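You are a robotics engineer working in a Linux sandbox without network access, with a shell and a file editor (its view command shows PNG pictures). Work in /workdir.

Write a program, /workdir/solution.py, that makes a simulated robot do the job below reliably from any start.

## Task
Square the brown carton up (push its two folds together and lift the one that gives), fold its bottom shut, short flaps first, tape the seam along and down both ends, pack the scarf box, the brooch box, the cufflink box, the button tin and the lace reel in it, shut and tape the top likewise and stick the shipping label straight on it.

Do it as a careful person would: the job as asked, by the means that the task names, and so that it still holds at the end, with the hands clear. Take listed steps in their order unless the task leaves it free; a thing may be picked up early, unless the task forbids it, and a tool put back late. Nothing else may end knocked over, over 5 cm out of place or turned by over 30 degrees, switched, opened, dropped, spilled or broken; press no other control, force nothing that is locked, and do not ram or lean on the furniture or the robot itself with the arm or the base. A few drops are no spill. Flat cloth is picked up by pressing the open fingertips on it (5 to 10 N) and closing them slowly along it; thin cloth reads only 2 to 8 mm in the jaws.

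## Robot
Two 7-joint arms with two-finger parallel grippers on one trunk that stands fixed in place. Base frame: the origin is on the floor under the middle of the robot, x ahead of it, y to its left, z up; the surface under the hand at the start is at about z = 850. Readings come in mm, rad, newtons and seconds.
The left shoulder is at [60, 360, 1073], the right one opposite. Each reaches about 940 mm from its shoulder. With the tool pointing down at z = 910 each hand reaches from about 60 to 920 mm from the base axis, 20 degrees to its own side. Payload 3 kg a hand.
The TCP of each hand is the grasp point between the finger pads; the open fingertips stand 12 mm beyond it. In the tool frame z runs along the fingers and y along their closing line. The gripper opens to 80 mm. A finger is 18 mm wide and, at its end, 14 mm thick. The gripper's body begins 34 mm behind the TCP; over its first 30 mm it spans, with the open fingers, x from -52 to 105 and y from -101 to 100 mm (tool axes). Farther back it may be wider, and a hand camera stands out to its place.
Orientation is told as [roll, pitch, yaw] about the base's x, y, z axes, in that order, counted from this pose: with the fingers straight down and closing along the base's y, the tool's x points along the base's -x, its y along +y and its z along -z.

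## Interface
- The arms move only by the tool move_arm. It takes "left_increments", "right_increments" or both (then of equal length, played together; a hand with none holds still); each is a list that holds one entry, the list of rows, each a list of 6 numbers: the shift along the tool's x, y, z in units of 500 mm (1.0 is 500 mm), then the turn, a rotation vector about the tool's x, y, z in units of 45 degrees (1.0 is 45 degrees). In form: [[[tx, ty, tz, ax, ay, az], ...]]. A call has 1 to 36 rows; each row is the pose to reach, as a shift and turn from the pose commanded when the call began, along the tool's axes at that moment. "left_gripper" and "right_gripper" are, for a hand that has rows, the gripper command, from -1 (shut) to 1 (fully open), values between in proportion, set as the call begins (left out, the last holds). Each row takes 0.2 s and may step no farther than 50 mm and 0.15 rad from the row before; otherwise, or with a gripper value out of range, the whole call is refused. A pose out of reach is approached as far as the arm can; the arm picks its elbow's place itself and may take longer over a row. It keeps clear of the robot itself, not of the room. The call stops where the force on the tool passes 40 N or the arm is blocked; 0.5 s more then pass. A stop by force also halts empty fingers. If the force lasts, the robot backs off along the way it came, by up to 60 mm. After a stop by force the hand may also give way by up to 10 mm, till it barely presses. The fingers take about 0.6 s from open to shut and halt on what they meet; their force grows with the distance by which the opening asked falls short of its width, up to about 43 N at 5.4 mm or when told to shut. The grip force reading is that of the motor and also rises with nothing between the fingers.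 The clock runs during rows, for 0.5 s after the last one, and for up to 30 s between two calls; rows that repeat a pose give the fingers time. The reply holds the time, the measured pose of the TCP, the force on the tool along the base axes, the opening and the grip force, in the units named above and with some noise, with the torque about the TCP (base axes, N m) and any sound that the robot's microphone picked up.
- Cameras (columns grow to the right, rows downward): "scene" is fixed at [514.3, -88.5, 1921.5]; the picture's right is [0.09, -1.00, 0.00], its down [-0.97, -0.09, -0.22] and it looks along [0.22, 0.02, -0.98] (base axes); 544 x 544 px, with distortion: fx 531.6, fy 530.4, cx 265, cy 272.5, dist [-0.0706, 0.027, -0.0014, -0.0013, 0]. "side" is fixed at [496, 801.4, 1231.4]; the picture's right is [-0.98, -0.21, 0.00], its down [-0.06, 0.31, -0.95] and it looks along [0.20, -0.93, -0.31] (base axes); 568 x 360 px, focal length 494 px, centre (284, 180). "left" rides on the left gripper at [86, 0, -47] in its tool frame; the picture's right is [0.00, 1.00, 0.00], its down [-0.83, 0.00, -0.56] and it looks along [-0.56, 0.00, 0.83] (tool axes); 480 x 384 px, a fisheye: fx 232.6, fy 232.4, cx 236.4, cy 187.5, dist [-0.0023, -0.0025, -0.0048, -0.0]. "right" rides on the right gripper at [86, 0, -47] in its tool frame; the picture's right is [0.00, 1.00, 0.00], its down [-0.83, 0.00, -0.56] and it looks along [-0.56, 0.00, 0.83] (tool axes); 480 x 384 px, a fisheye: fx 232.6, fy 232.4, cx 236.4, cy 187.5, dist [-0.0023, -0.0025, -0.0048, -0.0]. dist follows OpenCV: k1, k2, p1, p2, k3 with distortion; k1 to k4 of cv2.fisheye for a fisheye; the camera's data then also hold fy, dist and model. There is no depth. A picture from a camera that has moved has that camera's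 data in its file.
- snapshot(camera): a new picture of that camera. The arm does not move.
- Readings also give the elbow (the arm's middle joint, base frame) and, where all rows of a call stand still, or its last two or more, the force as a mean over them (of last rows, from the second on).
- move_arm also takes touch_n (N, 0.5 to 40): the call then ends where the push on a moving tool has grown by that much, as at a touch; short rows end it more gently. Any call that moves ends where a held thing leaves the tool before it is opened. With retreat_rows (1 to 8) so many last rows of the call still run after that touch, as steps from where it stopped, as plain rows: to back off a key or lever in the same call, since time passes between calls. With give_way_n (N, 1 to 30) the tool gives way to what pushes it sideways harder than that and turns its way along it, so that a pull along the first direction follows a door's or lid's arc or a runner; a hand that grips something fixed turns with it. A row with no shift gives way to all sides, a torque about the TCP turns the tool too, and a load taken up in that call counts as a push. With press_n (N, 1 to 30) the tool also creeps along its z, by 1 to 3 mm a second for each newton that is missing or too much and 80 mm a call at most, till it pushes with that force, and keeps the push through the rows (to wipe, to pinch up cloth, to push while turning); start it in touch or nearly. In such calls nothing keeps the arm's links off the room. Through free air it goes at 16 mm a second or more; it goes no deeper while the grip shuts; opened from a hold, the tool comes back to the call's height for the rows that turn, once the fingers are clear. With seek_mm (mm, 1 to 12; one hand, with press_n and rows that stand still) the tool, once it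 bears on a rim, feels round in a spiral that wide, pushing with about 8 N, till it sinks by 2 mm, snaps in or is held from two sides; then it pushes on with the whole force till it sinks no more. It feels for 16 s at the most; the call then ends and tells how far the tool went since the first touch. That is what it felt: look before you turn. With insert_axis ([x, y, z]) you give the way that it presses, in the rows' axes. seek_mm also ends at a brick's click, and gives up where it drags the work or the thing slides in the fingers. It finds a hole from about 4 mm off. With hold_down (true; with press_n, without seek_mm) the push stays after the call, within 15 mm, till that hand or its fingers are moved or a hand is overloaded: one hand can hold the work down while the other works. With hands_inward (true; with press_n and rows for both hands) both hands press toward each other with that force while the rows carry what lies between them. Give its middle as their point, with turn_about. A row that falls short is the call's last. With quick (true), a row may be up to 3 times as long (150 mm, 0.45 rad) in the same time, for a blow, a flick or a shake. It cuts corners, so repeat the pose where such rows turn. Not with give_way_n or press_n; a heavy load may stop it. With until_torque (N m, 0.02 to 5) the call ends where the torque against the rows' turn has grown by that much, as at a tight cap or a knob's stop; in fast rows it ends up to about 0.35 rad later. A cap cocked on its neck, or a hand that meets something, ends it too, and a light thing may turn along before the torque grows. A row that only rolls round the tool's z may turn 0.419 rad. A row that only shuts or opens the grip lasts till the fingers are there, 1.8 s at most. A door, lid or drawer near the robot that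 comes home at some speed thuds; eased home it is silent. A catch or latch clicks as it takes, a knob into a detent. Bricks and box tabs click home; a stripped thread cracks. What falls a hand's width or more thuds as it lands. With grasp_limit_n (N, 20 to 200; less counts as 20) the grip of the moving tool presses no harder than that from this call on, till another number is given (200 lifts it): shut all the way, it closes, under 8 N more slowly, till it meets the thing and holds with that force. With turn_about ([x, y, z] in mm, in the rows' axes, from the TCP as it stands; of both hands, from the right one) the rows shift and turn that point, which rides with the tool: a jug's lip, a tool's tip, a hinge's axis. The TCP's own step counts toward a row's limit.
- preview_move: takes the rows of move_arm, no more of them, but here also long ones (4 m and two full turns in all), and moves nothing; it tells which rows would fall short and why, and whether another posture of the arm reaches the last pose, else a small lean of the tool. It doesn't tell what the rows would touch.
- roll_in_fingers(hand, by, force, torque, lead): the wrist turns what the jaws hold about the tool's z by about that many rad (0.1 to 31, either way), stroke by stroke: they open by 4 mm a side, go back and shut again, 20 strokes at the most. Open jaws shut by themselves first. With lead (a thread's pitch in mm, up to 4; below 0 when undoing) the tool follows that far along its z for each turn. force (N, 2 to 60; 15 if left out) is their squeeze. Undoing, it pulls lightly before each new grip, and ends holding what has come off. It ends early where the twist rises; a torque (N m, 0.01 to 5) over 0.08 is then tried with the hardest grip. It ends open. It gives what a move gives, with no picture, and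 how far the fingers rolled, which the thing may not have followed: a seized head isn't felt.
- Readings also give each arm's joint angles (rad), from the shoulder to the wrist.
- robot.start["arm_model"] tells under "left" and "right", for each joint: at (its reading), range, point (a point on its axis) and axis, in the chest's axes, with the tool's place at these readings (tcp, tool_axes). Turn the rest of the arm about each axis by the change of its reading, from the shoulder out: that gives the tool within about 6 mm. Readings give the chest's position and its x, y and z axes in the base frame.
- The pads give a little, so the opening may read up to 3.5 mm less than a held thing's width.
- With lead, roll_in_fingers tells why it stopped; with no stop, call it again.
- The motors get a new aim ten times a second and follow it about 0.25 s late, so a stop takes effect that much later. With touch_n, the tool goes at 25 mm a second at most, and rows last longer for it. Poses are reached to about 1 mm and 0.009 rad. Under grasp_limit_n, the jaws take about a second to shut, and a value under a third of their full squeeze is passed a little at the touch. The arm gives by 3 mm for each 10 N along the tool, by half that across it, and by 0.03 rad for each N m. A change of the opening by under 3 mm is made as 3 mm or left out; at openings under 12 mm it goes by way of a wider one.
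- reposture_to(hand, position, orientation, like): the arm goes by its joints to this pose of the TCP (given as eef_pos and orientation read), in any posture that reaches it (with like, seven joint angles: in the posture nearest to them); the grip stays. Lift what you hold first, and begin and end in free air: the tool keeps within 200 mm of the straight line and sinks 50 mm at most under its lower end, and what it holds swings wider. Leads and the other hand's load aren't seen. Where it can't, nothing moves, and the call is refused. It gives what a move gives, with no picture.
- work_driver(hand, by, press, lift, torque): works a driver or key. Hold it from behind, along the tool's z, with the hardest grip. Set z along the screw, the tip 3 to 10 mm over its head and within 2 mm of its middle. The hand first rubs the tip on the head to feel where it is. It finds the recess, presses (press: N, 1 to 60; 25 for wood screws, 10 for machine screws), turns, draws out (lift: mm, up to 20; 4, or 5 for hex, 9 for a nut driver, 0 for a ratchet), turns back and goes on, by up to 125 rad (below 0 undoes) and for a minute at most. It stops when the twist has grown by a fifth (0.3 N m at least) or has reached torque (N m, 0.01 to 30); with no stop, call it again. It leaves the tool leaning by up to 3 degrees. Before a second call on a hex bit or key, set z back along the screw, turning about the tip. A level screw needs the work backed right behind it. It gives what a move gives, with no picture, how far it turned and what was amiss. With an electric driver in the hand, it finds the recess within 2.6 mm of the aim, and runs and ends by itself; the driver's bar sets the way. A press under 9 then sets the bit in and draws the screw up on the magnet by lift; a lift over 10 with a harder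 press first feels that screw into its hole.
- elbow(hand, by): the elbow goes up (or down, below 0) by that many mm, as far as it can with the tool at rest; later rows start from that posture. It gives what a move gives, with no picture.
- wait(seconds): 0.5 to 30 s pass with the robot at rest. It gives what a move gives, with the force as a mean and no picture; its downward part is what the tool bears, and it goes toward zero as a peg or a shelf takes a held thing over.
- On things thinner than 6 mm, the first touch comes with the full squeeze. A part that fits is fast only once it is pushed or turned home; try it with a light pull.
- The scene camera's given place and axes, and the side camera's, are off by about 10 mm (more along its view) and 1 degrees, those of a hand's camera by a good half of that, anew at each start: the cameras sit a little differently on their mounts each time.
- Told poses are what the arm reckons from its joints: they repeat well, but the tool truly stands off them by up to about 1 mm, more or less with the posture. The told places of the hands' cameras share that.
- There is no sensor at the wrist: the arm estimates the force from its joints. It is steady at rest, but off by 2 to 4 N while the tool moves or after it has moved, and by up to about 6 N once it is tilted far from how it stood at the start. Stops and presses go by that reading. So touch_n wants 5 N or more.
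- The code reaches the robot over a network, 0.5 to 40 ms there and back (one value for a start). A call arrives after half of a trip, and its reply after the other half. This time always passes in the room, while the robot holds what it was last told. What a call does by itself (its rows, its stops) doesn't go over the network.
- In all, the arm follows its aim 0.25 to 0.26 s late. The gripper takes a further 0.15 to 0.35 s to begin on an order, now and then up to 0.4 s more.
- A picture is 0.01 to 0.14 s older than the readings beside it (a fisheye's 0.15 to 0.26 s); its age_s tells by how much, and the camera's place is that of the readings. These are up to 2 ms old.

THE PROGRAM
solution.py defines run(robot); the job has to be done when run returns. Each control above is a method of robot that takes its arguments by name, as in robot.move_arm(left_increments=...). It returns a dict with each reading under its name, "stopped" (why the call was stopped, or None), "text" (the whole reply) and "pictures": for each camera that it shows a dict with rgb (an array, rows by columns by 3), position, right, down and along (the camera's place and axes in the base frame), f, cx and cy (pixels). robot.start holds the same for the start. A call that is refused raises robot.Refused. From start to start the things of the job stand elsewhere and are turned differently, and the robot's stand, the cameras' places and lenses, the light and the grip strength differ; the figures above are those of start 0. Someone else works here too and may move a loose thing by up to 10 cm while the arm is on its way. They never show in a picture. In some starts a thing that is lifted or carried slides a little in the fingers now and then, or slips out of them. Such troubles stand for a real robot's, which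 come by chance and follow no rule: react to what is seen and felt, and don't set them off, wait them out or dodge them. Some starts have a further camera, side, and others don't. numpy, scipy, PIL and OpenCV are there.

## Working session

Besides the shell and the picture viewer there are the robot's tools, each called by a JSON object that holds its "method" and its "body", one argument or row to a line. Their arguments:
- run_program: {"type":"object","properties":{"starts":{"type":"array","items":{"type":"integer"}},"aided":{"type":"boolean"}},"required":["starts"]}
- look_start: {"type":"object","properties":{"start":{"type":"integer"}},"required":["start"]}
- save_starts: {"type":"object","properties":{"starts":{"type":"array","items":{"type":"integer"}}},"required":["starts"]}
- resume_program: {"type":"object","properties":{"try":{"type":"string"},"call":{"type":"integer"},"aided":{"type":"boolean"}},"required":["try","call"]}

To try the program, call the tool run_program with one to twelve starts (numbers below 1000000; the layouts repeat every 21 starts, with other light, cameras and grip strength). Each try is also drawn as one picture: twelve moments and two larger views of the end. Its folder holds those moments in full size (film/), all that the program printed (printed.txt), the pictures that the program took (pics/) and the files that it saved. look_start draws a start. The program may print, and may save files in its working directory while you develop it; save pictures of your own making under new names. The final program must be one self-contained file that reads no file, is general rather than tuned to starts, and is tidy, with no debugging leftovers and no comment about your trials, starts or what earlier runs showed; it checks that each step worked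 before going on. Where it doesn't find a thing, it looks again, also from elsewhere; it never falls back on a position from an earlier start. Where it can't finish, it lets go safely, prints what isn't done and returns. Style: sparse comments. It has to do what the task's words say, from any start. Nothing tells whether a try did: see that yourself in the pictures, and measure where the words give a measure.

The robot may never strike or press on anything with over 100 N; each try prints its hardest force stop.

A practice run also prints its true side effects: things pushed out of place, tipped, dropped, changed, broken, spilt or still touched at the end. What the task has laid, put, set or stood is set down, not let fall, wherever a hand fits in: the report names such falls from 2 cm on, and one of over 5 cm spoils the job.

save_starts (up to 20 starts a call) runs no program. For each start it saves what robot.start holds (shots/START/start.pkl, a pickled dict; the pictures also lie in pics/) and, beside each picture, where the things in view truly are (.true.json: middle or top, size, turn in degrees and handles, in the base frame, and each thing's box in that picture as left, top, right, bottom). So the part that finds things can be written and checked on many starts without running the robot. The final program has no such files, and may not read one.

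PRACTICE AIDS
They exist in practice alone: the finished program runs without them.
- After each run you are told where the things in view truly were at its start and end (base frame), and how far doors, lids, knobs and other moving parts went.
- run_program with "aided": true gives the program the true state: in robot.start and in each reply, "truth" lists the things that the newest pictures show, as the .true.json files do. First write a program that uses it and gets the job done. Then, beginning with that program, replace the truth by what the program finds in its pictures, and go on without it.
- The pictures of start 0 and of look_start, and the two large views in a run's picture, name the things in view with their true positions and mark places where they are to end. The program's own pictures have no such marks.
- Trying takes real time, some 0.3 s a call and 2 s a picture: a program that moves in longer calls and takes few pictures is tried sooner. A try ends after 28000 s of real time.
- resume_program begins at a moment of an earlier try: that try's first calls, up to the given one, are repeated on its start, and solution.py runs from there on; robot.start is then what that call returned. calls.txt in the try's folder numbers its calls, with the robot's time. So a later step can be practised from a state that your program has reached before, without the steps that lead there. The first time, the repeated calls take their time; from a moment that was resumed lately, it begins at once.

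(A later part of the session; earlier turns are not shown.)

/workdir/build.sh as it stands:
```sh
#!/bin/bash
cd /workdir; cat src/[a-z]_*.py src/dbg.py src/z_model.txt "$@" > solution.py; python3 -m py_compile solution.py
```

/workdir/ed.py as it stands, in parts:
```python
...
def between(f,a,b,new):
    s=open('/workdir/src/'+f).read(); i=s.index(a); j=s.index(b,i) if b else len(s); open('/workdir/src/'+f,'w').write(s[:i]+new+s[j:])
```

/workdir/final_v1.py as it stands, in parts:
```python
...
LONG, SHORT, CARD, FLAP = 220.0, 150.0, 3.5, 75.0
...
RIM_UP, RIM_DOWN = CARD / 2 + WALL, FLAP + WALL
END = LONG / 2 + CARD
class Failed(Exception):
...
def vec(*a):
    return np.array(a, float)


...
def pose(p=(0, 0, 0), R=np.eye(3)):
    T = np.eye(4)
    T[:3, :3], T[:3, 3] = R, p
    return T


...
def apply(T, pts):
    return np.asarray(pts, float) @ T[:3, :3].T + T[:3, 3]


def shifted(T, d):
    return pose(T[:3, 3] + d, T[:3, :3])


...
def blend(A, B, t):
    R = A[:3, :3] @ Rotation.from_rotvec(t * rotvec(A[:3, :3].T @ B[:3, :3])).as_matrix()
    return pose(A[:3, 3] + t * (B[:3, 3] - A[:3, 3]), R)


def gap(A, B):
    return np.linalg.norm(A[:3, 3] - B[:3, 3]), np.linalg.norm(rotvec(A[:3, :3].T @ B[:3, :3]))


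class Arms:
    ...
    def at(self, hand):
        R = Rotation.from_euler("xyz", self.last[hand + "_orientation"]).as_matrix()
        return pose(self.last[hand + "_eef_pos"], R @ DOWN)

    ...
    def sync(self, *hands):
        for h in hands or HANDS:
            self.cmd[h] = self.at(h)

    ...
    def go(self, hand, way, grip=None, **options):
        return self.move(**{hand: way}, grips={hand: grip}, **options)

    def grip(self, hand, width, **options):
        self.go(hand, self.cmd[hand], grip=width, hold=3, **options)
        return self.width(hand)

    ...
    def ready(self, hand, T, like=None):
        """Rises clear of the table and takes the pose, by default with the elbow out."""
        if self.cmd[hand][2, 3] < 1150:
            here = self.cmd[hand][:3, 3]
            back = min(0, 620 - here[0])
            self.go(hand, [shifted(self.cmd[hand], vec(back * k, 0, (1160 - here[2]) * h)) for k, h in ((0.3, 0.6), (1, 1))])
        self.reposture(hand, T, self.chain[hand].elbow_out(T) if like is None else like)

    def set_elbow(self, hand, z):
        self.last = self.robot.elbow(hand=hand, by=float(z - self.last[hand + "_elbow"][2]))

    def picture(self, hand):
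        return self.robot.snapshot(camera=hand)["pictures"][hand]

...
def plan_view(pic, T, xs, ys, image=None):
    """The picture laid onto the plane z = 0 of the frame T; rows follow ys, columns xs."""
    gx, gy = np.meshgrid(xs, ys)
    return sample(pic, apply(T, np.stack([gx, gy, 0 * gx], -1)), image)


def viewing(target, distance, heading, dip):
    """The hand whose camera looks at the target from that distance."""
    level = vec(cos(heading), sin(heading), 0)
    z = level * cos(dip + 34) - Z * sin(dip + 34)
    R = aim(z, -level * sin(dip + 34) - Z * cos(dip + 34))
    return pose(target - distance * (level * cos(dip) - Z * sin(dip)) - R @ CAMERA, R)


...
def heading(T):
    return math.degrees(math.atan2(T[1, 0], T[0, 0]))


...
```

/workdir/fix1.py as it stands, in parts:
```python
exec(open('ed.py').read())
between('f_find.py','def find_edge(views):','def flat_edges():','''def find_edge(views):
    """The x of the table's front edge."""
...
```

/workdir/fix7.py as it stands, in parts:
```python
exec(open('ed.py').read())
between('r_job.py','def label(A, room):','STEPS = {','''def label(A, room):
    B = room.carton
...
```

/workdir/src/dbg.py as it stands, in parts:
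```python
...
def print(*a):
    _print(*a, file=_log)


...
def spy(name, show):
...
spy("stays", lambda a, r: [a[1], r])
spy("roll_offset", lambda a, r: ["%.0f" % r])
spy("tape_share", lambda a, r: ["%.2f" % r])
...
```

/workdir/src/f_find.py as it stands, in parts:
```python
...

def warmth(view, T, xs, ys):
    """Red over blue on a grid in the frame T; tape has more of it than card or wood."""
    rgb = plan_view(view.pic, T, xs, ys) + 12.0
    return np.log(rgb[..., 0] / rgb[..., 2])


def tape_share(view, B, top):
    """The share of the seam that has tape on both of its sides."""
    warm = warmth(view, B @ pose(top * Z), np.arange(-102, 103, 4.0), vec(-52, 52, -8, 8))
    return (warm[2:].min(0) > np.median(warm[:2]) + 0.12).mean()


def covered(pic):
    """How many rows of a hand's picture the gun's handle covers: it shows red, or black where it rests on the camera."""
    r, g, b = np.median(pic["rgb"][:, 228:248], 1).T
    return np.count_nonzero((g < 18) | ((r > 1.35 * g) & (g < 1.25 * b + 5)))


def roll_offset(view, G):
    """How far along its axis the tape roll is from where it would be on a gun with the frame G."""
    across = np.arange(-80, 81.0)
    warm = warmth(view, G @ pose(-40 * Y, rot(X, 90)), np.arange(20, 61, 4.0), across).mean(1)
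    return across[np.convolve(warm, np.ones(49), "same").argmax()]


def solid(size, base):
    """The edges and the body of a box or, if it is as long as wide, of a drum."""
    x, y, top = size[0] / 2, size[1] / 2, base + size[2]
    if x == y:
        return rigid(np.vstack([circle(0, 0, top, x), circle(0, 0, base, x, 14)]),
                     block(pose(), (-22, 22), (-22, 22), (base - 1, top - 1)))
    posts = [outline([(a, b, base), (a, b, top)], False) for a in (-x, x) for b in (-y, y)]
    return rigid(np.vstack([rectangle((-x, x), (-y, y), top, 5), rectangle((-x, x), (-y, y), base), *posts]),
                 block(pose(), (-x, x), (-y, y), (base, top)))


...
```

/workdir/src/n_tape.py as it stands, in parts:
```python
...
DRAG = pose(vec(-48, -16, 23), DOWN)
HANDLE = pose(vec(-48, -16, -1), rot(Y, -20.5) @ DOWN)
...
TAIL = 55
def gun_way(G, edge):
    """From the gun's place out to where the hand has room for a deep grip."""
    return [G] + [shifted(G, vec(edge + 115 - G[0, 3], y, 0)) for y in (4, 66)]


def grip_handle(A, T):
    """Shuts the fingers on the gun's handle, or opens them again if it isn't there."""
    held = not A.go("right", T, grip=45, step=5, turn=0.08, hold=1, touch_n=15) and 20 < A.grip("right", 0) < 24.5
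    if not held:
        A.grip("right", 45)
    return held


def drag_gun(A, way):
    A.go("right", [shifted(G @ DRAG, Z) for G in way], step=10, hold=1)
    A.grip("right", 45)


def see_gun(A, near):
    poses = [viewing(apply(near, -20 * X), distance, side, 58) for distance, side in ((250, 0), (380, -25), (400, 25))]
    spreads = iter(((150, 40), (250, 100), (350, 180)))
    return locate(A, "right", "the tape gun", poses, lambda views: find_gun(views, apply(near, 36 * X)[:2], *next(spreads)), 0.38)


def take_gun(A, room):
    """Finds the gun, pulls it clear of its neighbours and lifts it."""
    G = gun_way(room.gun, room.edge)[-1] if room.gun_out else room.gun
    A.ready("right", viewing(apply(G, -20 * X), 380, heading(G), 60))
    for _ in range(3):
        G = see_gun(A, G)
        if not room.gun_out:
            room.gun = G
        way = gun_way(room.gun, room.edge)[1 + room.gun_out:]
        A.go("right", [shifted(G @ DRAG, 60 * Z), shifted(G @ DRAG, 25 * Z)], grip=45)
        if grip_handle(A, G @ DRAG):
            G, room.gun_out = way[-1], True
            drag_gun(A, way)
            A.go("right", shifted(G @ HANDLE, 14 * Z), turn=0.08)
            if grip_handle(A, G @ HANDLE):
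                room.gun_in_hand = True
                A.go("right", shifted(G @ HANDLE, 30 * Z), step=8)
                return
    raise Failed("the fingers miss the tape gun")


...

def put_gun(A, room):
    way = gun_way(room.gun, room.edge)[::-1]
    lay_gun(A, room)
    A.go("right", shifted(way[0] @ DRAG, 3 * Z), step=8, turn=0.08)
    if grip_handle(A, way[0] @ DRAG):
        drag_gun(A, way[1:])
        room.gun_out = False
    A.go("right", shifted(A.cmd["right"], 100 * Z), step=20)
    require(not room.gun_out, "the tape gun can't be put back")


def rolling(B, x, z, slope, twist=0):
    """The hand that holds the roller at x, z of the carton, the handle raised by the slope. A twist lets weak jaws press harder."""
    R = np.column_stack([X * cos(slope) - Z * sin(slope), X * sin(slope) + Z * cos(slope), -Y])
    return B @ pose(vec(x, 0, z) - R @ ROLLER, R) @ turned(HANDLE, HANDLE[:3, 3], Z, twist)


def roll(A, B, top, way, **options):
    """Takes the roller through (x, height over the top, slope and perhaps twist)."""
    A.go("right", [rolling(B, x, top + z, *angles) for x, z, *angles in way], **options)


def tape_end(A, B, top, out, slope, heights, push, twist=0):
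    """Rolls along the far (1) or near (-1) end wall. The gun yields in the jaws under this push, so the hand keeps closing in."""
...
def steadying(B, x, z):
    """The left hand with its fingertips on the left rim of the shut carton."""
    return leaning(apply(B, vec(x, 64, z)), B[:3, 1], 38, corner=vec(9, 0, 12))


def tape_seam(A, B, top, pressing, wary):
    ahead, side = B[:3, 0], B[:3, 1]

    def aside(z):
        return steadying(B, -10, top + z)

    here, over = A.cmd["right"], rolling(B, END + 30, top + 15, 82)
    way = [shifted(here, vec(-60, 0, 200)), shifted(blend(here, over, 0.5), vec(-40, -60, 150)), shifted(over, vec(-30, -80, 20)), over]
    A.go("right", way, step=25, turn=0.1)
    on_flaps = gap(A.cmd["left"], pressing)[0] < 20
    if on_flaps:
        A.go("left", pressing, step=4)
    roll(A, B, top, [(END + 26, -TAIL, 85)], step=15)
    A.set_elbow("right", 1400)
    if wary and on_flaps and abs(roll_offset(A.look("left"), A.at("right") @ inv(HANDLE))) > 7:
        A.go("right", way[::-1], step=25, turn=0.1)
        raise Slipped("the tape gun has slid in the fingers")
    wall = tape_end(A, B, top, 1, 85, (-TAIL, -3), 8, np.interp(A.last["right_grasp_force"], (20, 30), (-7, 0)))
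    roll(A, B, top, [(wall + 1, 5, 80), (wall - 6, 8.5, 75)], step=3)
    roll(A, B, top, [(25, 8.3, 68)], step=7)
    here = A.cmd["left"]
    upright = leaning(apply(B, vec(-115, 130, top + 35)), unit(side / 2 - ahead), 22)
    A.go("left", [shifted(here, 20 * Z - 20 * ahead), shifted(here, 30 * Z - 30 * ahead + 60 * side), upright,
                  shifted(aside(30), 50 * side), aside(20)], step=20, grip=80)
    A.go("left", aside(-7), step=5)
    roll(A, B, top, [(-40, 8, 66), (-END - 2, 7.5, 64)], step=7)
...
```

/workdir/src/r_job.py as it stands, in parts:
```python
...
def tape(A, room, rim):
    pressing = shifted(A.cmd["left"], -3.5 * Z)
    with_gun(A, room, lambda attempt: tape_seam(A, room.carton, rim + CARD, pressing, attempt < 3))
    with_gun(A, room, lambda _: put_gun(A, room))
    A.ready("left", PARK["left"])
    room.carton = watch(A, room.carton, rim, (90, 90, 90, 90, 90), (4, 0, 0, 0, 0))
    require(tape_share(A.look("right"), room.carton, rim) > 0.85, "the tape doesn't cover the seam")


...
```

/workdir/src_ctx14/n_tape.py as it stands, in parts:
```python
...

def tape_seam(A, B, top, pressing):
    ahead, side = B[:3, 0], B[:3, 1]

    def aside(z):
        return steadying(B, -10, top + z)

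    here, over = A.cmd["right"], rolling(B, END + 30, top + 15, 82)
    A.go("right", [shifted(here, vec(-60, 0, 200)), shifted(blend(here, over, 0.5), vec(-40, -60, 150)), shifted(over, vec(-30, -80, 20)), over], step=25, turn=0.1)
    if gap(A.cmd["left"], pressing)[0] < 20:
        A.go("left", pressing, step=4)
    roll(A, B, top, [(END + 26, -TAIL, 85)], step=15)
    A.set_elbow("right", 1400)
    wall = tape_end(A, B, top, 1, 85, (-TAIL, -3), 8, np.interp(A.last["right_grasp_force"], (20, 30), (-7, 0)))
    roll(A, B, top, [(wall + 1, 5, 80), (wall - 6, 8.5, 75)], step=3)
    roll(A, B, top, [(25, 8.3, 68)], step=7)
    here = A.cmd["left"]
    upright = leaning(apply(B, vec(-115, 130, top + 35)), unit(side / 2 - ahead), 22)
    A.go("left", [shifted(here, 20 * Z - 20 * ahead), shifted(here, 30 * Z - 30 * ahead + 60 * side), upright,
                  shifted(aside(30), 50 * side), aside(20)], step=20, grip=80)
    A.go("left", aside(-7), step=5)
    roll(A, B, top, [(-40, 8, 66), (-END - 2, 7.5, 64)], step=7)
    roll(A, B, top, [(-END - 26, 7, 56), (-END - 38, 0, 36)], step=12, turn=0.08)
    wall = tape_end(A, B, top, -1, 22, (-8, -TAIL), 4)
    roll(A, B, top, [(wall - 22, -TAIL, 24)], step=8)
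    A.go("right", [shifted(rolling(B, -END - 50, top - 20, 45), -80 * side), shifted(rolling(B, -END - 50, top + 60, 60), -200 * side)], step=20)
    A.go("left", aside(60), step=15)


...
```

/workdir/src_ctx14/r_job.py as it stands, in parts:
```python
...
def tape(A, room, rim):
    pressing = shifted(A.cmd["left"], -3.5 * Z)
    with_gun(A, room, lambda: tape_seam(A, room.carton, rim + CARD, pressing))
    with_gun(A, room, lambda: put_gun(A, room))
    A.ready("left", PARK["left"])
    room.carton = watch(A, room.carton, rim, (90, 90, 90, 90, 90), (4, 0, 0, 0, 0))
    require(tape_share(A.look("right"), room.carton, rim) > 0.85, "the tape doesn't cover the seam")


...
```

```bash
cd /workdir && cp -r src src_ctx15 && cat > /tmp/edit1.py <<'EOF'
exec(open("ed.py").read())
f="src/n_tape.py"
between(f, 'def take_gun(A, room):', 'def put_gun(A, room):', '''def lift_gun(A, wary):
    """Raises the gun, but sets it down again if it is seen to slide in the fingers."""
    low, seated = A.cmd["right"], covered(A.picture("right"))
    for rise, step in ((30 * Z, 8), (vec(-60, 0, 230), 25)):
        A.go("right", shifted(low, rise), step=step)
        if wary and covered(A.picture("right")) < seated - 30:
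            lay_gun(A, low)
            return False
    return True


def lay_gun(A, T, *way):
    A.go("right", [*way, shifted(T, 40 * Z)], step=30, turn=0.11)
    A.go("right", T, step=5, hold=1, touch_n=15)
    A.grip("right", 45)


def take_gun(A, room):
    """Finds the gun, pulls it clear of its neighbours and lifts it."""
    G = gun_way(room.gun, room.edge)[-1] if room.gun_out else room.gun
    A.ready("right", viewing(apply(G, -20 * X), 380, heading(G), 60))
    for attempt in range(4):
        G = see_gun(A, G)
        if not room.gun_out:
            room.gun = G
        way = gun_way(room.gun, room.edge)[1 + room.gun_out:]
        A.go("right", [shifted(G @ DRAG, 60 * Z), shifted(G @ DRAG, 25 * Z)], grip=45)
        if grip_handle(A, G @ DRAG):
            G, room.gun_out = way[-1], True
            drag_gun(A, way)
            A.go("right", shifted(G @ HANDLE, 14 * Z), turn=0.08)
            if grip_handle(A, G @ HANDLE) and lift_gun(A, attempt < 2):
                room.gun_in_hand = True
                return
    raise Failed("the fingers miss the tape gun")


def with_gun(A, room, work):
    """Does some work with the gun in the right hand, and begins anew if it slips out."""
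    for _ in range(4):
        try:
            if not room.gun_in_hand:
                take_gun(A, room)
            return work()
        except Slipped:
            room.gun_in_hand = False
    raise Failed("the tape gun keeps slipping out")


''')
EOF
cat ed.py; sed -n '/^def put_gun/,/^def rolling/p' src/n_tape.py; sed -n '/^def with_gun/,/^def put_gun/p' final_v1.py
```

```text
def sub(f,a,b,n=1):
    s=open('/workdir/src/'+f).read(); assert s.count(a)>=1,(f,a); open('/workdir/src/'+f,'w').write(s.replace(a,b) if n==0 else s.replace(a,b,n))
def between(f,a,b,new):
    s=open('/workdir/src/'+f).read(); i=s.index(a); j=s.index(b,i) if b else len(s); open('/workdir/src/'+f,'w').write(s[:i]+new+s[j:])
def put_gun(A, room):
    way = gun_way(room.gun, room.edge)[::-1]
    lay_gun(A, room)
    A.go("right", shifted(way[0] @ DRAG, 3 * Z), step=8, turn=0.08)
    if grip_handle(A, way[0] @ DRAG):
        drag_gun(A, way[1:])
        room.gun_out = False
    A.go("right", shifted(A.cmd["right"], 100 * Z), step=20)
    require(not room.gun_out, "the tape gun can't be put back")


def rolling(B, x, z, slope, twist=0):
def with_gun(A, room, work):
    """Does some work with the gun in the right hand, and begins anew if it slips out."""
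    for _ in range(4):
        try:
            if not room.gun_in_hand:
                take_gun(A, room)
            return work()
        except Slipped:
            room.gun_in_hand = False
    raise Failed("the tape gun keeps slipping out")


def put_gun(A, room):
```

```bash
cd /workdir && sed -i 's#f="src/n_tape.py"#f="n_tape.py"#' /tmp/edit1.py && cat >> /tmp/edit1.py <<'EOF'
sub(f, '''    lay_gun(A, room)
    A.go("right", shifted(way[0] @ DRAG, 3 * Z)''', '''    over = shifted(way[0] @ HANDLE, 120 * Z)
    lay_gun(A, way[0] @ HANDLE, shifted(blend(A.cmd["right"], over, 0.5), vec(0, -40, 70)), over)
    room.gun_in_hand = False
    A.go("right", shifted(way[0] @ DRAG, 3 * Z)''')
between(f, 'def tape_seam(', '    wall = tape_end(A, B, top, 1, 85', '''def tape_seam(A, B, top, pressing):
    ahead, side = B[:3, 0], B[:3, 1]

    def aside(z):
        return steadying(B, -10, top + z)

    over = rolling(B, END + 30, top + 15, 82)
    A.go("right", [shifted(blend(A.cmd["right"], over, 0.5), vec(-10, -60, 50)), shifted(over, vec(-30, -80, 20)), over], step=25, turn=0.1)
    if gap(A.cmd["left"], pressing)[0] < 20:
        A.go("left", pressing, step=4)
    roll(A, B, top, [(END + 26, -TAIL, 85)], step=15)
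    A.set_elbow("right", 1400)
''')
sub("r_job.py", 'lambda attempt: tape_seam(A, room.carton, rim + CARD, pressing, attempt < 3)', 'lambda: tape_seam(A, room.carton, rim + CARD, pressing)')
sub("r_job.py", 'lambda _: put_gun', 'lambda: put_gun')
between("f_find.py", 'def warmth(', 'def covered(', '''def tape_share(view, B, top):
    """The share of the seam that has the tape's warmer colour on both of its sides."""
    rgb = plan_view(view.pic, B @ pose(top * Z), np.arange(-102, 103, 4.0), vec(-52, 52, -8, 8)) + 12.0
    warmth = np.log(rgb[..., 0] / rgb[..., 2])
    return (warmth[2:].min(0) > np.median(warmth[:2]) + 0.12).mean()


''')
between("f_find.py", 'def roll_offset(', 'def solid(', '')
sub("dbg.py", 'spy("roll_offset", lambda a, r: ["%.0f" % r])', 'spy("covered", lambda a, r: ["%.0f" % r])')
EOF
python3 /tmp/edit1.py && python3 - <<'EOF'
st=open('/workdir/runs/082_start63/state3.bin','rb').read()
open('/workdir/exp/e43.py','w').write(f'''
STATE = {st!r}

def main(A):
    global _room
    A.mount, room, _ = pickle.loads(STATE)
    _room = room
    room.gun_out = True
    A.cmd["right"] = gun_way(room.gun, room.edge)[-1] @ HANDLE
    print(gap(A.cmd["right"], A.at("right")))
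    A.sync("right")
    room.gun_in_hand = lift_gun(A, True)
    print("in hand", room.gun_in_hand)
    tape(A, room, RIM_DOWN)
''')
EOF
./build.sh exp/e43.py && diff <(cat src/[a-z]_*.py) final_v1.py | grep -c '^[<>]'; sed -n '/^def tape_seam/,/wall = /p' src/n_tape.py
```

```text
39
def tape_seam(A, B, top, pressing):
    ahead, side = B[:3, 0], B[:3, 1]

    def aside(z):
        return steadying(B, -10, top + z)

    over = rolling(B, END + 30, top + 15, 82)
    A.go("right", [shifted(blend(A.cmd["right"], over, 0.5), vec(-10, -60, 50)), shifted(over, vec(-30, -80, 20)), over], step=25, turn=0.1)
    if gap(A.cmd["left"], pressing)[0] < 20:
        A.go("left", pressing, step=4)
    roll(A, B, top, [(END + 26, -TAIL, 85)], step=15)
    A.set_elbow("right", 1400)
    wall = tape_end(A, B, top, 1, 85, (-TAIL, -3), 8, np.interp(A.last["right_grasp_force"], (20, 30), (-7, 0)))
```

{"method": "resume_program", "body": {
  "try": "081_start63",
  "call": 136,
  "aided": true
}}

```text
start 63: the program ran to its end; ended at 382 s after 56 calls; force stops 0; side effects: none; picture: runs/086_start63/film.png
truly, at the start (base frame, mm): brown carton middle [748.0, -86.0, 852.0], turned -102.0 degrees; scarf box middle [729.0, 293.0, 872.0], turned 11.0 degrees; brown carton inside top [705.0, -77.0, 928.0], turned -102.0 degrees; brooch box middle [698.0, 200.0, 871.0], turned 11.0 degrees; cufflink box middle [793.0, 219.0, 873.0], turned 11.0 degrees; button tin middle [715.0, 119.0, 873.0], turned 11.0 degrees; lace reel middle [809.0, 138.0, 873.0], turned 11.0 degrees; shipping label middle [895.0, -420.0, 925.0], turned -88.0 degrees; brown carton back bottom flap middle [630.0, -214.0, 861.0], turned to 0.0 degrees (shut 90.0, open 0.0); brown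 carton right bottom flap middle [626.0, -249.0, 854.0], turned to -0.0 degrees (shut 90.0, open 0.0); brown carton back wall middle [717.0, -233.0, 861.0], turned to 178.0 degrees (shut 90.0, open 0.0); brown carton front bottom flap middle [661.0, -68.0, 852.0], turned to 0.0 degrees (shut 90.0, open 0.0); brown carton left bottom flap middle [672.0, -34.0, 858.0], turned to 0.0 degrees (shut 90.0, open 0.0); brown carton left wall middle [756.0, -52.0, 858.0], turned to 2.0 degrees (shut 90.0, open 0.0); brown carton back top flap middle [804.0, -251.0, 861.0], turned to 0.0 degrees (shut 90.0, open 0.0); order board middle [746.0, 210.0, 854.0], turned 11.0 degrees
truly, at the end (base frame, mm): brown carton middle [664.0, -136.0, 976.0], turned -6.0 degrees; scarf box middle [729.0, 293.0, 872.0], turned 11.0 degrees; brown carton inside top [672.0, -60.0, 1021.0], turned -6.0 degrees; brooch box middle [699.0, 200.0, 871.0], turned 11.0 degrees; cufflink box middle [793.0, 219.0, 873.0], turned 11.0 degrees; button tin middle [715.0, 124.0, 873.0], turned 11.0 degrees; lace reel middle [809.0, 138.0, 873.0], turned 11.0 degrees; shipping label middle [895.0, -420.0, 925.0], turned -88.0 degrees; brown carton front bottom flap middle [668.0, -98.0, 1027.0], turned to 90.1 degrees (shut 90.0, open 0.0); brown carton left bottom flap middle [600.0, -52.0, 1023.0], turned to 89.9 degrees (shut 90.0, open 0.0); brown carton back bottom flap middle [679.0, -21.0, 1027.0], turned to 90.2 degrees (shut 90.0, open 0.0); brown carton right bottom flap middle [747.0, -67.0, 1023.0], turned to 89.9 degrees (shut 90.0, open 0.0); brown carton left wall middle [562.0, -47.0, 976.0], turned to 89.1 degrees (shut 90.0, open 0.0); brown carton back wall middle [683.0, 17.0, 976.0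], turned to 90.9 degrees (shut 90.0, open 0.0); brown carton right wall middle [785.0, -72.0, 976.0], turned to 89.1 degrees (shut 90.0, open 0.0); brown carton front top flap middle [664.0, -135.0, 888.0], turned to 1.4 degrees (shut 90.0, open 0.0)
truly, parts that move: brown carton back bottom flap turns from 90 (shut) to 0 (open) degrees: 0 at the start, -68.4 to 90.2 on the way, 90.2 at the end; brown carton right bottom flap turns from 90 (shut) to 0 (open) degrees: -0 at the start, -0 to 121.7 on the way, 89.9 at the end; brown carton back wall turns from 90 (shut) to 0 (open) degrees: 178 at the start, 45 to 178 on the way, 90.9 at the end; brown carton front bottom flap turns from 90 (shut) to 0 (open) degrees: 0 at the start, -67.8 to 90.1 on the way, 90.1 at the end; brown carton left bottom flap turns from 90 (shut) to 0 (open) degrees: 0 at the start, -0.2 to 114.7 on the way, 89.9 at the end; brown carton left wall turns from 90 (shut) to 0 (open) degrees: 2 at the start, 2 to 135 on the way, 89.1 at the end; brown carton back top flap turns from 90 (shut) to 0 (open) degrees: 0 at the start, -0.6 to 2.3 on the way, 1.2 at the end; brown carton front top flap turns from 90 (shut) to 0 (open) degrees: 0 at the start, -1.1 to 3.5 on the way, 1.4 at the end
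```

```bash
cd /workdir && cut -c1-200 runs/086_start63/log.txt | head -70
```

```text
(np.float64(2.171922836020381), np.float64(0.008679050286666438))
SEEN p1 ed 333 cpu 0.0
#2 276s lift_gun:1004 |l [588 -48 1044] F[2 2 7] w46.6 |r [617 -496 908] F[1 0 -3] w21.8 :: W89 b[90 90 89 89] t[0 - - -] at [674 -61 977] -6
SEEN p2 ed 280 cpu 0.0
#4 277s lay_gun:1012 |l [588 -48 1044] F[1 1 6] w46.6 |r [617 -496 918] F[0 0 -3] w21.8 :: W89 b[90 90 89 89] t[0 - - -] at [674 -61 977] -6
#5 279s lay_gun:1013 |r [617 -496 902] F[-1 -1 -1] w21.8 // stopped in row 6 (right hand): the force on the tool changed by as much as was asked; the commanded pose now lies on the row's lin :: W89 b[
#6 280s lay_gun:1014 |r [618 -496 902] F[1 -2 1] w44.8 :: W89 b[90 90 86 86] t[0 - - -] at [674 -61 977] -6
in hand False
#7 282s take_gun:1020 |l [588 -48 1047] F[1 4 6] w46.6 |r [618 -495 1160] F[2 0 1] w44.8 :: W89 b[90 90 86 86] t[0 - - -0] at [674 -61 977] -6
#8 284s take_gun:1020 reposture_to |l [588 -48 1047] F[1 4 5] w46.6 q[-0.5 0.9 1.5 2. -1.6 1.1 1.4] |r [539 -478 1155] F[1 1 1] w44.8 q[-0. -0.2 -0.2 2. -0.1 1.4 -0.2] :: W89 b[90 90 86 86] t[0 - - -0
#9 286s see_gun:997 |l [588 -48 1047] F[2 3 6] w46.6 |r [598 -477 1042] F[1 -2 -1] w79.9 :: W89 b[90 90 86 86] t[0 - - -] at [674 -62 977] -6
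SEEN p3 gun [ 661.1 -478.8    0.5] err [ 0.1 -0.8  0.5] score 0.56 cpu 0.3
#11 288s take_gun:1026 |r [613 -495 928] F[1 -1 0] w44.8 :: W89 b[90 90 86 86] t[0 - - -] at [674 -62 977] -6
#12 289s grip_handle:983 |r [613 -494 903] F[-1 0 0] w44.8 :: W89 b[90 90 86 86] t[0 - - -] at [674 -62 977] -6
#13 291s grip_handle:983 |r [613 -494 903] F[-1 -1 2] w21.8 g22 :: W89 b[90 90 86 86] t[0 - - -] at [674 -62 977] -6
#14 292s drag_gun:990 |r [618 -494 903] F[-2 -1 0] w21.8 :: W89 b[90 90 86 86] t[0 - - -] at [674 -62 977] -6
#15 294s drag_gun:991 |r [619 -493 903] F[-1 0 0] w44.8 :: W89 b[90 90 86 86] t[0 - - -] at [674 -62 977] -6
#16 295s take_gun:1030 |r [618 -493 893] F[1 -1 2] w44.8 :: W89 b[90 90 86 86] t[0 - - -] at [674 -61 977] -6
#17 297s grip_handle:983 |r [618 -493 879] F[1 0 4] w44.8 :: W89 b[90 90 86 86] t[0 - - -] at [674 -62 977] -6
#18 299s grip_handle:983 |r [618 -493 878] F[2 0 1] w21.8 g22 :: W89 b[90 90 86 86] t[0 - - -] at [674 -61 977] -6
SEEN p4 ed 353 cpu 0.0
#20 300s lift_gun:1004 |r [618 -493 908] F[2 1 -3] w21.8 :: W89 b[90 90 86 86] t[0 - - -] at [674 -62 977] -6
SEEN p5 ed 353 cpu 0.0
#22 303s lift_gun:1004 |l [588 -48 1047] F[2 3 6] w46.6 |r [557 -494 1108] F[0 0 -5] w21.8 :: W89 b[90 90 86 86] t[0 - - -] at [674 -62 977] -6
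SEEN p6 ed 354 cpu 0.0
#24 308s tape_seam:1100 |l [588 -48 1047] F[3 3 5] w46.6 |r [821 -78 1237] F[-4 -2 -3] w21.8 :: W89 b[90 90 86 86] t[0 - - -] at [674 -61 977] -6
#25 309s tape_seam:1102 |l [588 -48 1045] F[2 2 8] w46.2 :: W89 b[90 90 89 89] t[0 - - -] at [674 -62 977] -6
#26 311s tape_seam:1103 |l [588 -48 1045] F[3 2 8] w46.2 |r [827 -78 1167] F[-2 -1 -3] w21.8 :: W89 b[90 90 89 89] t[0 - - -] at [674 -62 977] -6
#27 312s tape_seam:1104 elbow |l [588 -48 1045] F[3 2 8] w46.2 q[-0.5 0.9 1.5 2. -1.6 1. 1.4] |r [827 -78 1166] F[-2 -1 -3] w21.8 q[0.1 0.7 0.2 1.1 1.2 1.1 1.4] // right hand out of reach, approached 
#28 312s tape_end:1078 |l [588 -48 1045] F[3 2 8] w46.2 |r [827 -78 1166] F[-2 -1 -3] w21.8 :: W89 b[90 90 89 89] t[0 - - -] at [674 -62 977] -6
#29 314s tape_end:1079 |l [587 -48 1044] F[0 3 8] w46.2 |r [808 -77 1167] F[3 -2 -2] w22.2 :: W89 b[90 90 89 90] t[0 - - -] at [673 -61 977] -6
#30 318s tape_end:1081 |l [587 -48 1044] F[-1 3 8] w46.2 |r [803 -77 1219] F[2 -2 -2] w24.4 // heard: rip, rip :: W89 t[0 - - -] at [673 -61 977] -6
#31 321s tape_seam:1106 |l [588 -48 1044] F[-1 3 8] w46.2 |r [763 -71 1229] F[4 -2 -2] w22.2 // heard: rip :: W89 t[0 - - -] at [673 -61 976] -6
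#32 325s tape_seam:1107 |l [587 -48 1043] F[0 2 7] w46.2 |r [657 -57 1228] F[0 -2 5] w23.3 // heard: rip, rip :: W89 t[0 - - -] at [673 -61 976] -6
#33 330s tape_seam:1110 |l [673 5 1064] F[-1 0 -2] w79.9 :: W89 t[- - - 1] at [673 -60 976] -6
#34 331s tape_seam:1112 |l [672 5 1044] F[-2 0 10] w79.9 :: W89 t[- - - 1] at [673 -60 976] -6
#35 336s tape_seam:1113 |l [672 5 1044] F[-2 0 10] w79.9 |r [506 -37 1223] F[-1 -1 6] w23.3 // heard: rip, rip, rip, rip :: W89 t[- - - 1] at [673 -60 976] -6
#36 340s tape_seam:1114 |l [672 6 1044] F[-1 0 10] w79.9 |r [392 -22 1166] F[-1 -3 -2] w22.6 :: W89 t[- - - 1] at [673 -60 976] -6
#37 341s tape_end:1078 |l [672 5 1044] F[-2 0 10] w79.9 |r [375 -20 1122] F[-2 -1 -1] w22.6 :: W89 t[- - - 1] at [673 -60 976] -6
#38 343s tape_end:1079 |l [672 5 1044] F[-1 0 11] w79.9 |r [395 -22 1122] F[-5 1 -3] w24.1 // heard: rip :: W89 t[- - - 1] at [673 -60 976] -6
#39 346s tape_end:1081 |l [672 5 1044] F[-1 -1 10] w79.9 |r [401 -23 1075] F[-5 0 -3] w25.2 // heard: rip :: W89 t[- - - 1] at [673 -60 976] -6
#40 347s tape_seam:1116 |l [672 5 1044] F[-1 0 10] w79.9 |r [384 -21 1080] F[0 -2 -5] w25.2 :: W89 t[- - - 1] at [673 -60 976] -6
#41 350s tape_seam:1117 |l [672 6 1044] F[-1 0 11] w79.9 |r [419 -228 1268] F[-2 -1 -4] w22.2 // heard: snap :: W89 t[- - - 1] at [673 -60 976] -6
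#42 352s tape_seam:1119 |l [672 5 1104] F[0 2 -4] w79.9 :: W89 t[- - - 1] at [673 -60 976] -6
#43 357s lay_gun:1012 |r [619 -493 919] F[2 3 2] w21.8 :: W89 t[- - - 1] at [673 -60 976] -6
#44 359s lay_gun:1013 |r [618 -493 880] F[0 0 2] w21.8 :: W89 at [673 -60 976] -6
#45 361s lay_gun:1014 |r [618 -493 880] F[0 0 1] w45.1 :: W89 at [673 -60 976] -6
#46 363s put_gun:1054 |r [618 -493 906] F[3 0 1] w45.1 :: W89 t[- - - 1] at [673 -60 976] -6
#47 364s grip_handle:983 |r [618 -493 902] F[2 0 1] w45.1 :: W89 t[- - - 1] at [673 -60 976] -6
#48 365s grip_handle:983 |r [619 -492 903] F[1 0 1] w21.8 g22 :: W89 t[- - - 1] at [673 -60 976] -6
#49 370s drag_gun:990 |r [702 -559 903] F[1 -2 0] w21.8 :: W89 at [673 -60 976] -6
#50 371s drag_gun:991 |r [703 -559 904] F[1 -1 0] w44.8 :: W89 at [673 -60 976] -6
#51 373s put_gun:1058 |r [703 -559 1004] F[2 1 2] w44.8 :: W89 t[- - - 1] at [673 -60 976] -6
#52 374s tape:1471 |l [620 5 1159] F[0 0 -1] w79.9 :: W89 at [673 -60 976] -6
#53 378s tape:1471 reposture_to |l [520 250 1170] F[1 0 -1] w79.9 q[0. -0.3 0.2 2.1 0.1 1.3 0.2] :: W89 at [673 -60 976] -6
#54 382s watch:868 |r [619 -146 1210] F[0 1 2] w79.9 :: W89 t[0 - 1 -] at [673 -60 976] -6
SEEN p7 carton [674.8 -60.   -5.9] [89 90 90 90 90] score 0.35 err [ 0.2 -0.2  0.4] [-0.  0.  0. -0. -0.] cpu 0.2
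SEEN p8 share 1.00 cpu 0.0
```

```bash
cd /workdir && grep -E "^#(12[5-9]|13[0-3]) " runs/080_start45/log.txt | cut -c1-220; sed -n 127,132p runs/080_start45/calls.txt; python3 - <<'EOF'
st=open('/workdir/runs/080_start45/state3.bin','rb').read()
open('/workdir/exp/e44.py','w').write(f'''
STATE = {st!r}

def main(A):
    global _room
    A.mount, room, _ = pickle.loads(STATE)
    _room = room
    room.gun_out = True
    A.cmd["right"] = gun_way(room.gun, room.edge)[-1] @ HANDLE
    print(gap(A.cmd["right"], A.at("right")))
    A.sync("right")
    room.gun_in_hand = lift_gun(A, True)
    print("in hand", room.gun_in_hand)
    tape(A, room, RIM_DOWN)
''')
EOF
./build.sh exp/e44.py
```

```text
#125 258s drag_gun:980 |l [588 -63 1046] F[2 1 11] w47.0 |r [621 -463 903] F[1 2 -3] w21.8 :: W89 t[0 - - -] at [675 -78 977] -7
#126 259s drag_gun:981 |l [588 -63 1046] F[2 0 11] w47.0 |r [621 -463 904] F[1 2 0] w44.8 :: W89 t[0 - - -] at [675 -78 977] -7
#127 261s take_gun:998 |l [588 -63 1046] F[2 1 11] w47.0 |r [621 -463 893] F[2 1 1] w44.8 :: W89 t[0 - - -] at [675 -78 977] -7
#128 262s grip_handle:973 |l [587 -63 1046] F[2 0 11] w47.0 |r [620 -464 879] F[-1 0 3] w44.8 :: W89 t[0 - - -] at [675 -78 977] -7
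#129 264s grip_handle:973 |l [588 -63 1046] F[2 0 11] w47.0 |r [620 -464 879] F[2 0 2] w21.8 g26 :: W89 t[0 - - -] at [675 -78 977] -7
#130 265s take_gun:1001 |l [588 -63 1046] F[2 0 11] w47.0 |r [620 -463 908] F[0 0 -4] w21.8 :: W89 t[0 - - -] at [675 -78 977] -7
#131 272s tape_seam:1071 |l [588 -63 1049] F[2 2 7] w47.0 |r [776 -208 1247] F[0 1 2] w0.0 // heard: thud // stopped in row 29 (right hand): the held thing left the tool; the commanded pose is now the measured one :: W89
#132 275s take_gun:987 reposture_to |l [587 -64 1049] F[2 1 6] w47.0 q[-0.5 0.9 1.5 2. -1.7 1.1 1.4] |r [540 -459 1155] F[0 1 0] w0.0 q[-0. -0.2 -0.2 2. -0.1 1.3 -0.3] :: W89 b[90 90 87 86] t[0 - 4 -] at [675 -78 977] -6
#133 277s take_gun:990 |l [587 -64 1049] F[4 2 7] w47.0 |r [599 -444 1041] F[0 0 0] w79.9 :: W89 b[90 90 87 86] t[0 - 4 -] at [675 -78 977] -7
127 260.9 s move_arm
128 262.2 s move_arm
129 264.0 s move_arm
130 265.3 s move_arm
131 272.0 s move_arm
132 274.7 s reposture_to
```

{"method": "resume_program", "body": {
  "try": "080_start45",
  "call": 129,
  "aided": true
}}

```text
start 45: the program ran to its end; ended at 299 s after 20 calls; force stops 0; side effects: none; picture: runs/087_start45/film.png
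truly, at the start (base frame, mm): brown carton middle [681.0, -115.0, 852.0], turned -95.0 degrees; scarf box middle [782.0, 151.0, 872.0], turned -132.0 degrees; brown carton inside top [637.0, -112.0, 928.0], turned -95.0 degrees; brooch box middle [751.0, 243.0, 871.0], turned -132.0 degrees; cufflink box middle [686.0, 172.0, 873.0], turned -132.0 degrees; button tin middle [689.0, 299.0, 873.0], turned -132.0 degrees; lace reel middle [625.0, 227.0, 873.0], turned -132.0 degrees; shipping label middle [938.0, -438.0, 925.0], turned -97.0 degrees; brown carton back bottom flap middle [581.0, -257.0, 861.0], turned to 0.0 degrees (shut 90.0, open 0.0); brown carton right bottom flap middle [582.0, -293.0, 854.0], turned to -0.0 degrees (shut 90.0, open 0.0); brown carton front bottom flap middle [593.0, -108.0, 852.0], turned to 0.0 degrees (shut 90.0, open 0.0); brown carton left bottom flap middle [600.0, -73.0, 858.0], turned to 0.0 degrees (shut 90.0, open 0.0); brown carton back wall middle [670.0, -264.0, 861.0], turned to 178.0 degrees (shut 90.0, open 0.0); skein middle [680.0, 460.0, 867.0], turned 110.0 degrees; order board middle [718.0, 208.0, 854.0], turned -132.0 degrees; brown carton left wall middle [684.0, -80.0, 858.0], turned to 2.0 degrees (shut 90.0, open 0.0)
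truly, at the end (base frame, mm): brown carton middle [644.0, -152.0, 976.0], turned -9.0 degrees; scarf box middle [782.0, 151.0, 872.0], turned -132.0 degrees; brown carton inside top [657.0, -77.0, 1021.0], turned -9.0 degrees; brooch box middle [751.0, 243.0, 871.0], turned -132.0 degrees; cufflink box middle [686.0, 172.0, 873.0], turned -132.0 degrees; button tin middle [689.0, 299.0, 873.0], turned -132.0 degrees; lace reel middle [625.0, 227.0, 873.0], turned -132.0 degrees; shipping label middle [938.0, -438.0, 925.0], turned -97.0 degrees; brown carton front bottom flap middle [649.0, -123.0, 1051.0], turned to 52.3 degrees (shut 90.0, open 0.0); brown carton left bottom flap middle [585.0, -65.0, 1025.0], turned to 87.9 degrees (shut 90.0, open 0.0); brown carton left wall middle [548.0, -59.0, 976.0], turned to 88.9 degrees (shut 90.0, open 0.0); brown carton back bottom flap middle [667.0, -31.0, 1050.0], turned to 52.4 degrees (shut 90.0, open 0.0); brown carton right bottom flap middle [731.0, -88.0, 1025.0], turned to 87.9 degrees (shut 90.0, open 0.0); brown carton front top flap middle [645.0, -151.0, 888.0], turned to 1.4 degrees (shut 90.0, open 0.0); brown carton back wall middle [672.0, -1.0, 976.0], turned to 91.1 degrees (shut 90.0, open 0.0); brown carton left top flap middle [548.0, -59.0, 892.0], turned to -0.0 degrees (shut 90.0, open 0.0)
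truly, parts that move: brown carton back bottom flap turns from 90 (shut) to 0 (open) degrees: 0 at the start, -67.8 to 89.8 on the way, 52.4 at the end; brown carton right bottom flap turns from 90 (shut) to 0 (open) degrees: -0 at the start, -0 to 122.3 on the way, 87.9 at the end; brown carton front bottom flap turns from 90 (shut) to 0 (open) degrees: 0 at the start, -67.9 to 90.3 on the way, 52.3 at the end; brown carton left bottom flap turns from 90 (shut) to 0 (open) degrees: 0 at the start, 0 to 115.9 on the way, 87.9 at the end; brown carton back wall turns from 90 (shut) to 0 (open) degrees: 178 at the start, 45 to 178 on the way, 91.1 at the end; brown carton left wall turns from 90 (shut) to 0 (open) degrees: 2 at the start, 2 to 135 on the way, 88.9 at the end; brown carton back top flap turns from 90 (shut) to 0 (open) degrees: 0 at the start, -0.6 to 2.2 on the way, 0.1 at the end; brown carton front top flap turns from 90 (shut) to 0 (open) degrees: 0 at the start, -1 to 4.5 on the way, 1.4 at the end
```

```bash
cd /workdir && cut -c1-260 runs/087_start45/log.txt | head -40
```

```text
(np.float64(1.618760628746191), np.float64(0.012116056423914357))
SEEN p1 ed 384 cpu 0.0
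#2 265s lift_gun:1004 |l [588 -63 1046] F[2 0 11] w47.0 |r [620 -463 908] F[0 0 -4] w21.8 :: W89 t[0 - - -] at [675 -78 977] -7
SEEN p2 ed 384 cpu 0.0
#4 268s lift_gun:1004 |l [588 -63 1046] F[2 0 11] w47.0 |r [559 -464 1108] F[1 0 -4] w21.8 :: W89 t[0 - - -] at [675 -78 977] -7
SEEN p3 ed 384 cpu 0.0
in hand True
#6 273s tape_seam:1100 |l [588 -63 1049] F[2 1 8] w47.0 |r [771 -210 1248] F[0 2 2] w0.0 // heard: thud, thud // stopped in row 20 (right hand): the held thing left the tool; the commanded pose is now the measured one :: W89 b[90 90 87 86] t[0 - 4 -] at [675 -
#7 275s take_gun:1020 reposture_to |l [587 -64 1049] F[3 0 8] w47.0 q[-0.5 0.9 1.5 2. -1.7 1.1 1.4] |r [540 -457 1155] F[1 1 1] w0.0 q[-0. -0.2 -0.2 2. -0.1 1.3 -0.3] :: W89 b[90 90 87 86] t[0 - 4 -] at [675 -78 977] -6
#8 278s see_gun:997 |l [588 -64 1049] F[3 -1 7] w47.0 |r [599 -444 1041] F[1 0 1] w79.9 :: W89 b[90 90 87 86] t[0 - 4 -] at [675 -78 977] -6
SEEN p4 gun [ 646.9 -559.6   14.5] err None score 0.10 cpu 0.3
#10 280s see_gun:997 |l [587 -64 1049] F[4 1 8] w47.0 |r [542 -395 1151] F[2 1 0] w79.9 :: W89 b[90 90 87 86] t[0 - 4 -] at [675 -78 977] -7
SEEN p5 gun [ 775.4 -184.   -16.1] err None score 0.19 cpu 0.5
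#12 283s see_gun:997 |l [588 -64 1049] F[4 1 8] w47.0 |r [532 -497 1168] F[1 1 1] w79.9 :: W89 b[90 90 87 86] t[0 - 4 -] at [675 -78 977] -7
SEEN p6 gun [ 782.5 -179.2   -5.1] err None score 0.29 cpu 1.0
FAILED ['main:1802', 'tape:1651', 'tape:1469', 'with_gun:1042', 'take_gun:1022', 'see_gun:997'] the tape gun isn't to be seen
[-0.5  0.9  1.5  2.  -1.7  1.1  1.4] [ 0.  -0.2 -0.3  2.  -0.1  1.3 -0.7]
#17 286s let_go:1537 |l [587 -64 1049] F[4 1 8] w47.0 |r [532 -497 1168] F[1 1 1] w79.9 :: W89 b[90 90 87 86] t[0 - 4 -] at [675 -78 977] -7
#18 290s let_go:1540 |l [588 -64 1049] F[4 0 8] w47.0 |r [520 -300 1170] F[0 0 1] w79.9 :: W89 b[90 90 87 86] t[0 - 4 -] at [675 -78 977] -7
#19 292s let_go:1537 |l [587 -65 1052] F[3 -2 7] w71.4 :: W89 b[89 89 81 81] t[0 - 3 -] at [675 -77 976] -6
#20 299s let_go:1540 |l [520 250 1168] F[1 -3 -1] w72.2 :: W89 b[88 88 52 52] t[-0 - 1 -] at [658 -77 976] -9
```

View /workdir/runs/087_start45/film.png

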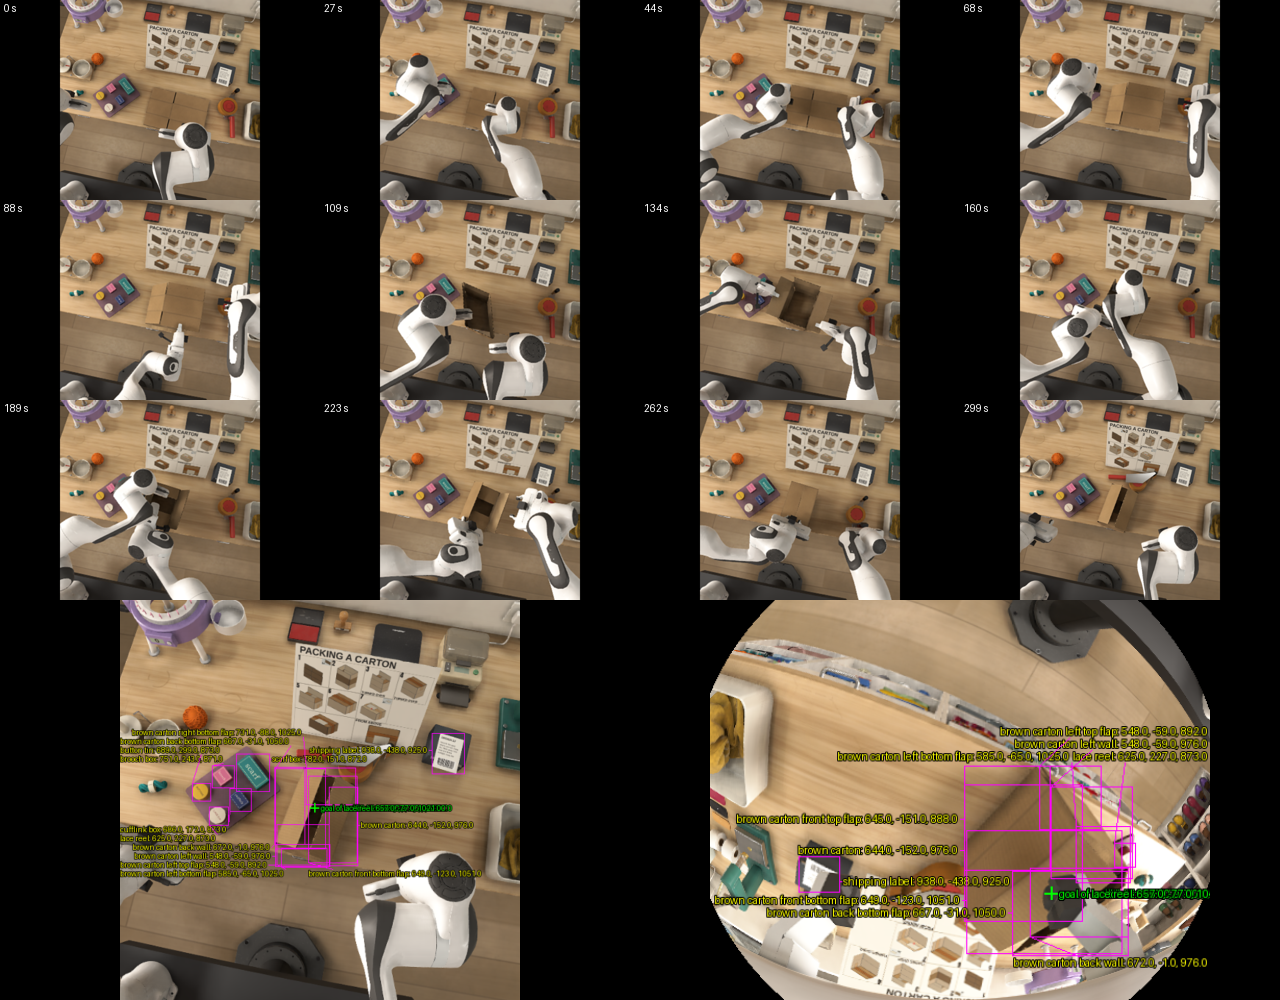

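```bash
cd /workdir && cat mont.py; fs=""; for s in 58 59 60 61 62 64 65 66 67 68 69; do f=$(ls runs/081_start$s/pics/*_right.png | tail -1); fs="$fs $f"; done; echo $fs; python3 mont.py v/a.png 4 1 $fs
```

```text
import cv2,numpy as np,sys
def mont(files,dst,cols=3,k=1.0,labels=None,box=None):
    ims=[]
    for i,f in enumerate(files):
        im=cv2.imread(f) if isinstance(f,str) else f.copy()
        if box: im=im[box[1]:box[3],box[0]:box[2]]
        im=cv2.resize(im,None,fx=k,fy=k,interpolation=cv2.INTER_CUBIC if k>1 else cv2.INTER_AREA)
        cv2.putText(im,str(labels[i]) if labels else (f.split('/')[-1] if isinstance(f,str) else str(i)),(4,16),0,0.55,(0,255,255),2)
        ims.append(im)
    H=max(i.shape[0] for i in ims);W=max(i.shape[1] for i in ims)
    rows=(len(ims)+cols-1)//cols
    out=np.zeros((rows*H,cols*W,3),np.uint8)
    for n,i in enumerate(ims): out[n//cols*H:n//cols*H+i.shape[0],n%cols*W:n%cols*W+i.shape[1]]=i
    cv2.imwrite(dst,out)
if __name__=='__main__':
    mont(sys.argv[4:],sys.argv[1],int(sys.argv[2]),float(sys.argv[3]))
runs/081_start58/pics/482_right.png runs/081_start59/pics/455_right.png runs/081_start60/pics/471_right.png runs/081_start61/pics/455_right.png runs/081_start62/pics/461_right.png runs/081_start64/pics/448_right.png runs/081_start65/pics/455_right.png runs/081_start66/pics/450_right.png runs/081_start67/pics/447_right.png runs/081_start68/pics/449_right.png runs/081_start69/pics/449_right.png
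```

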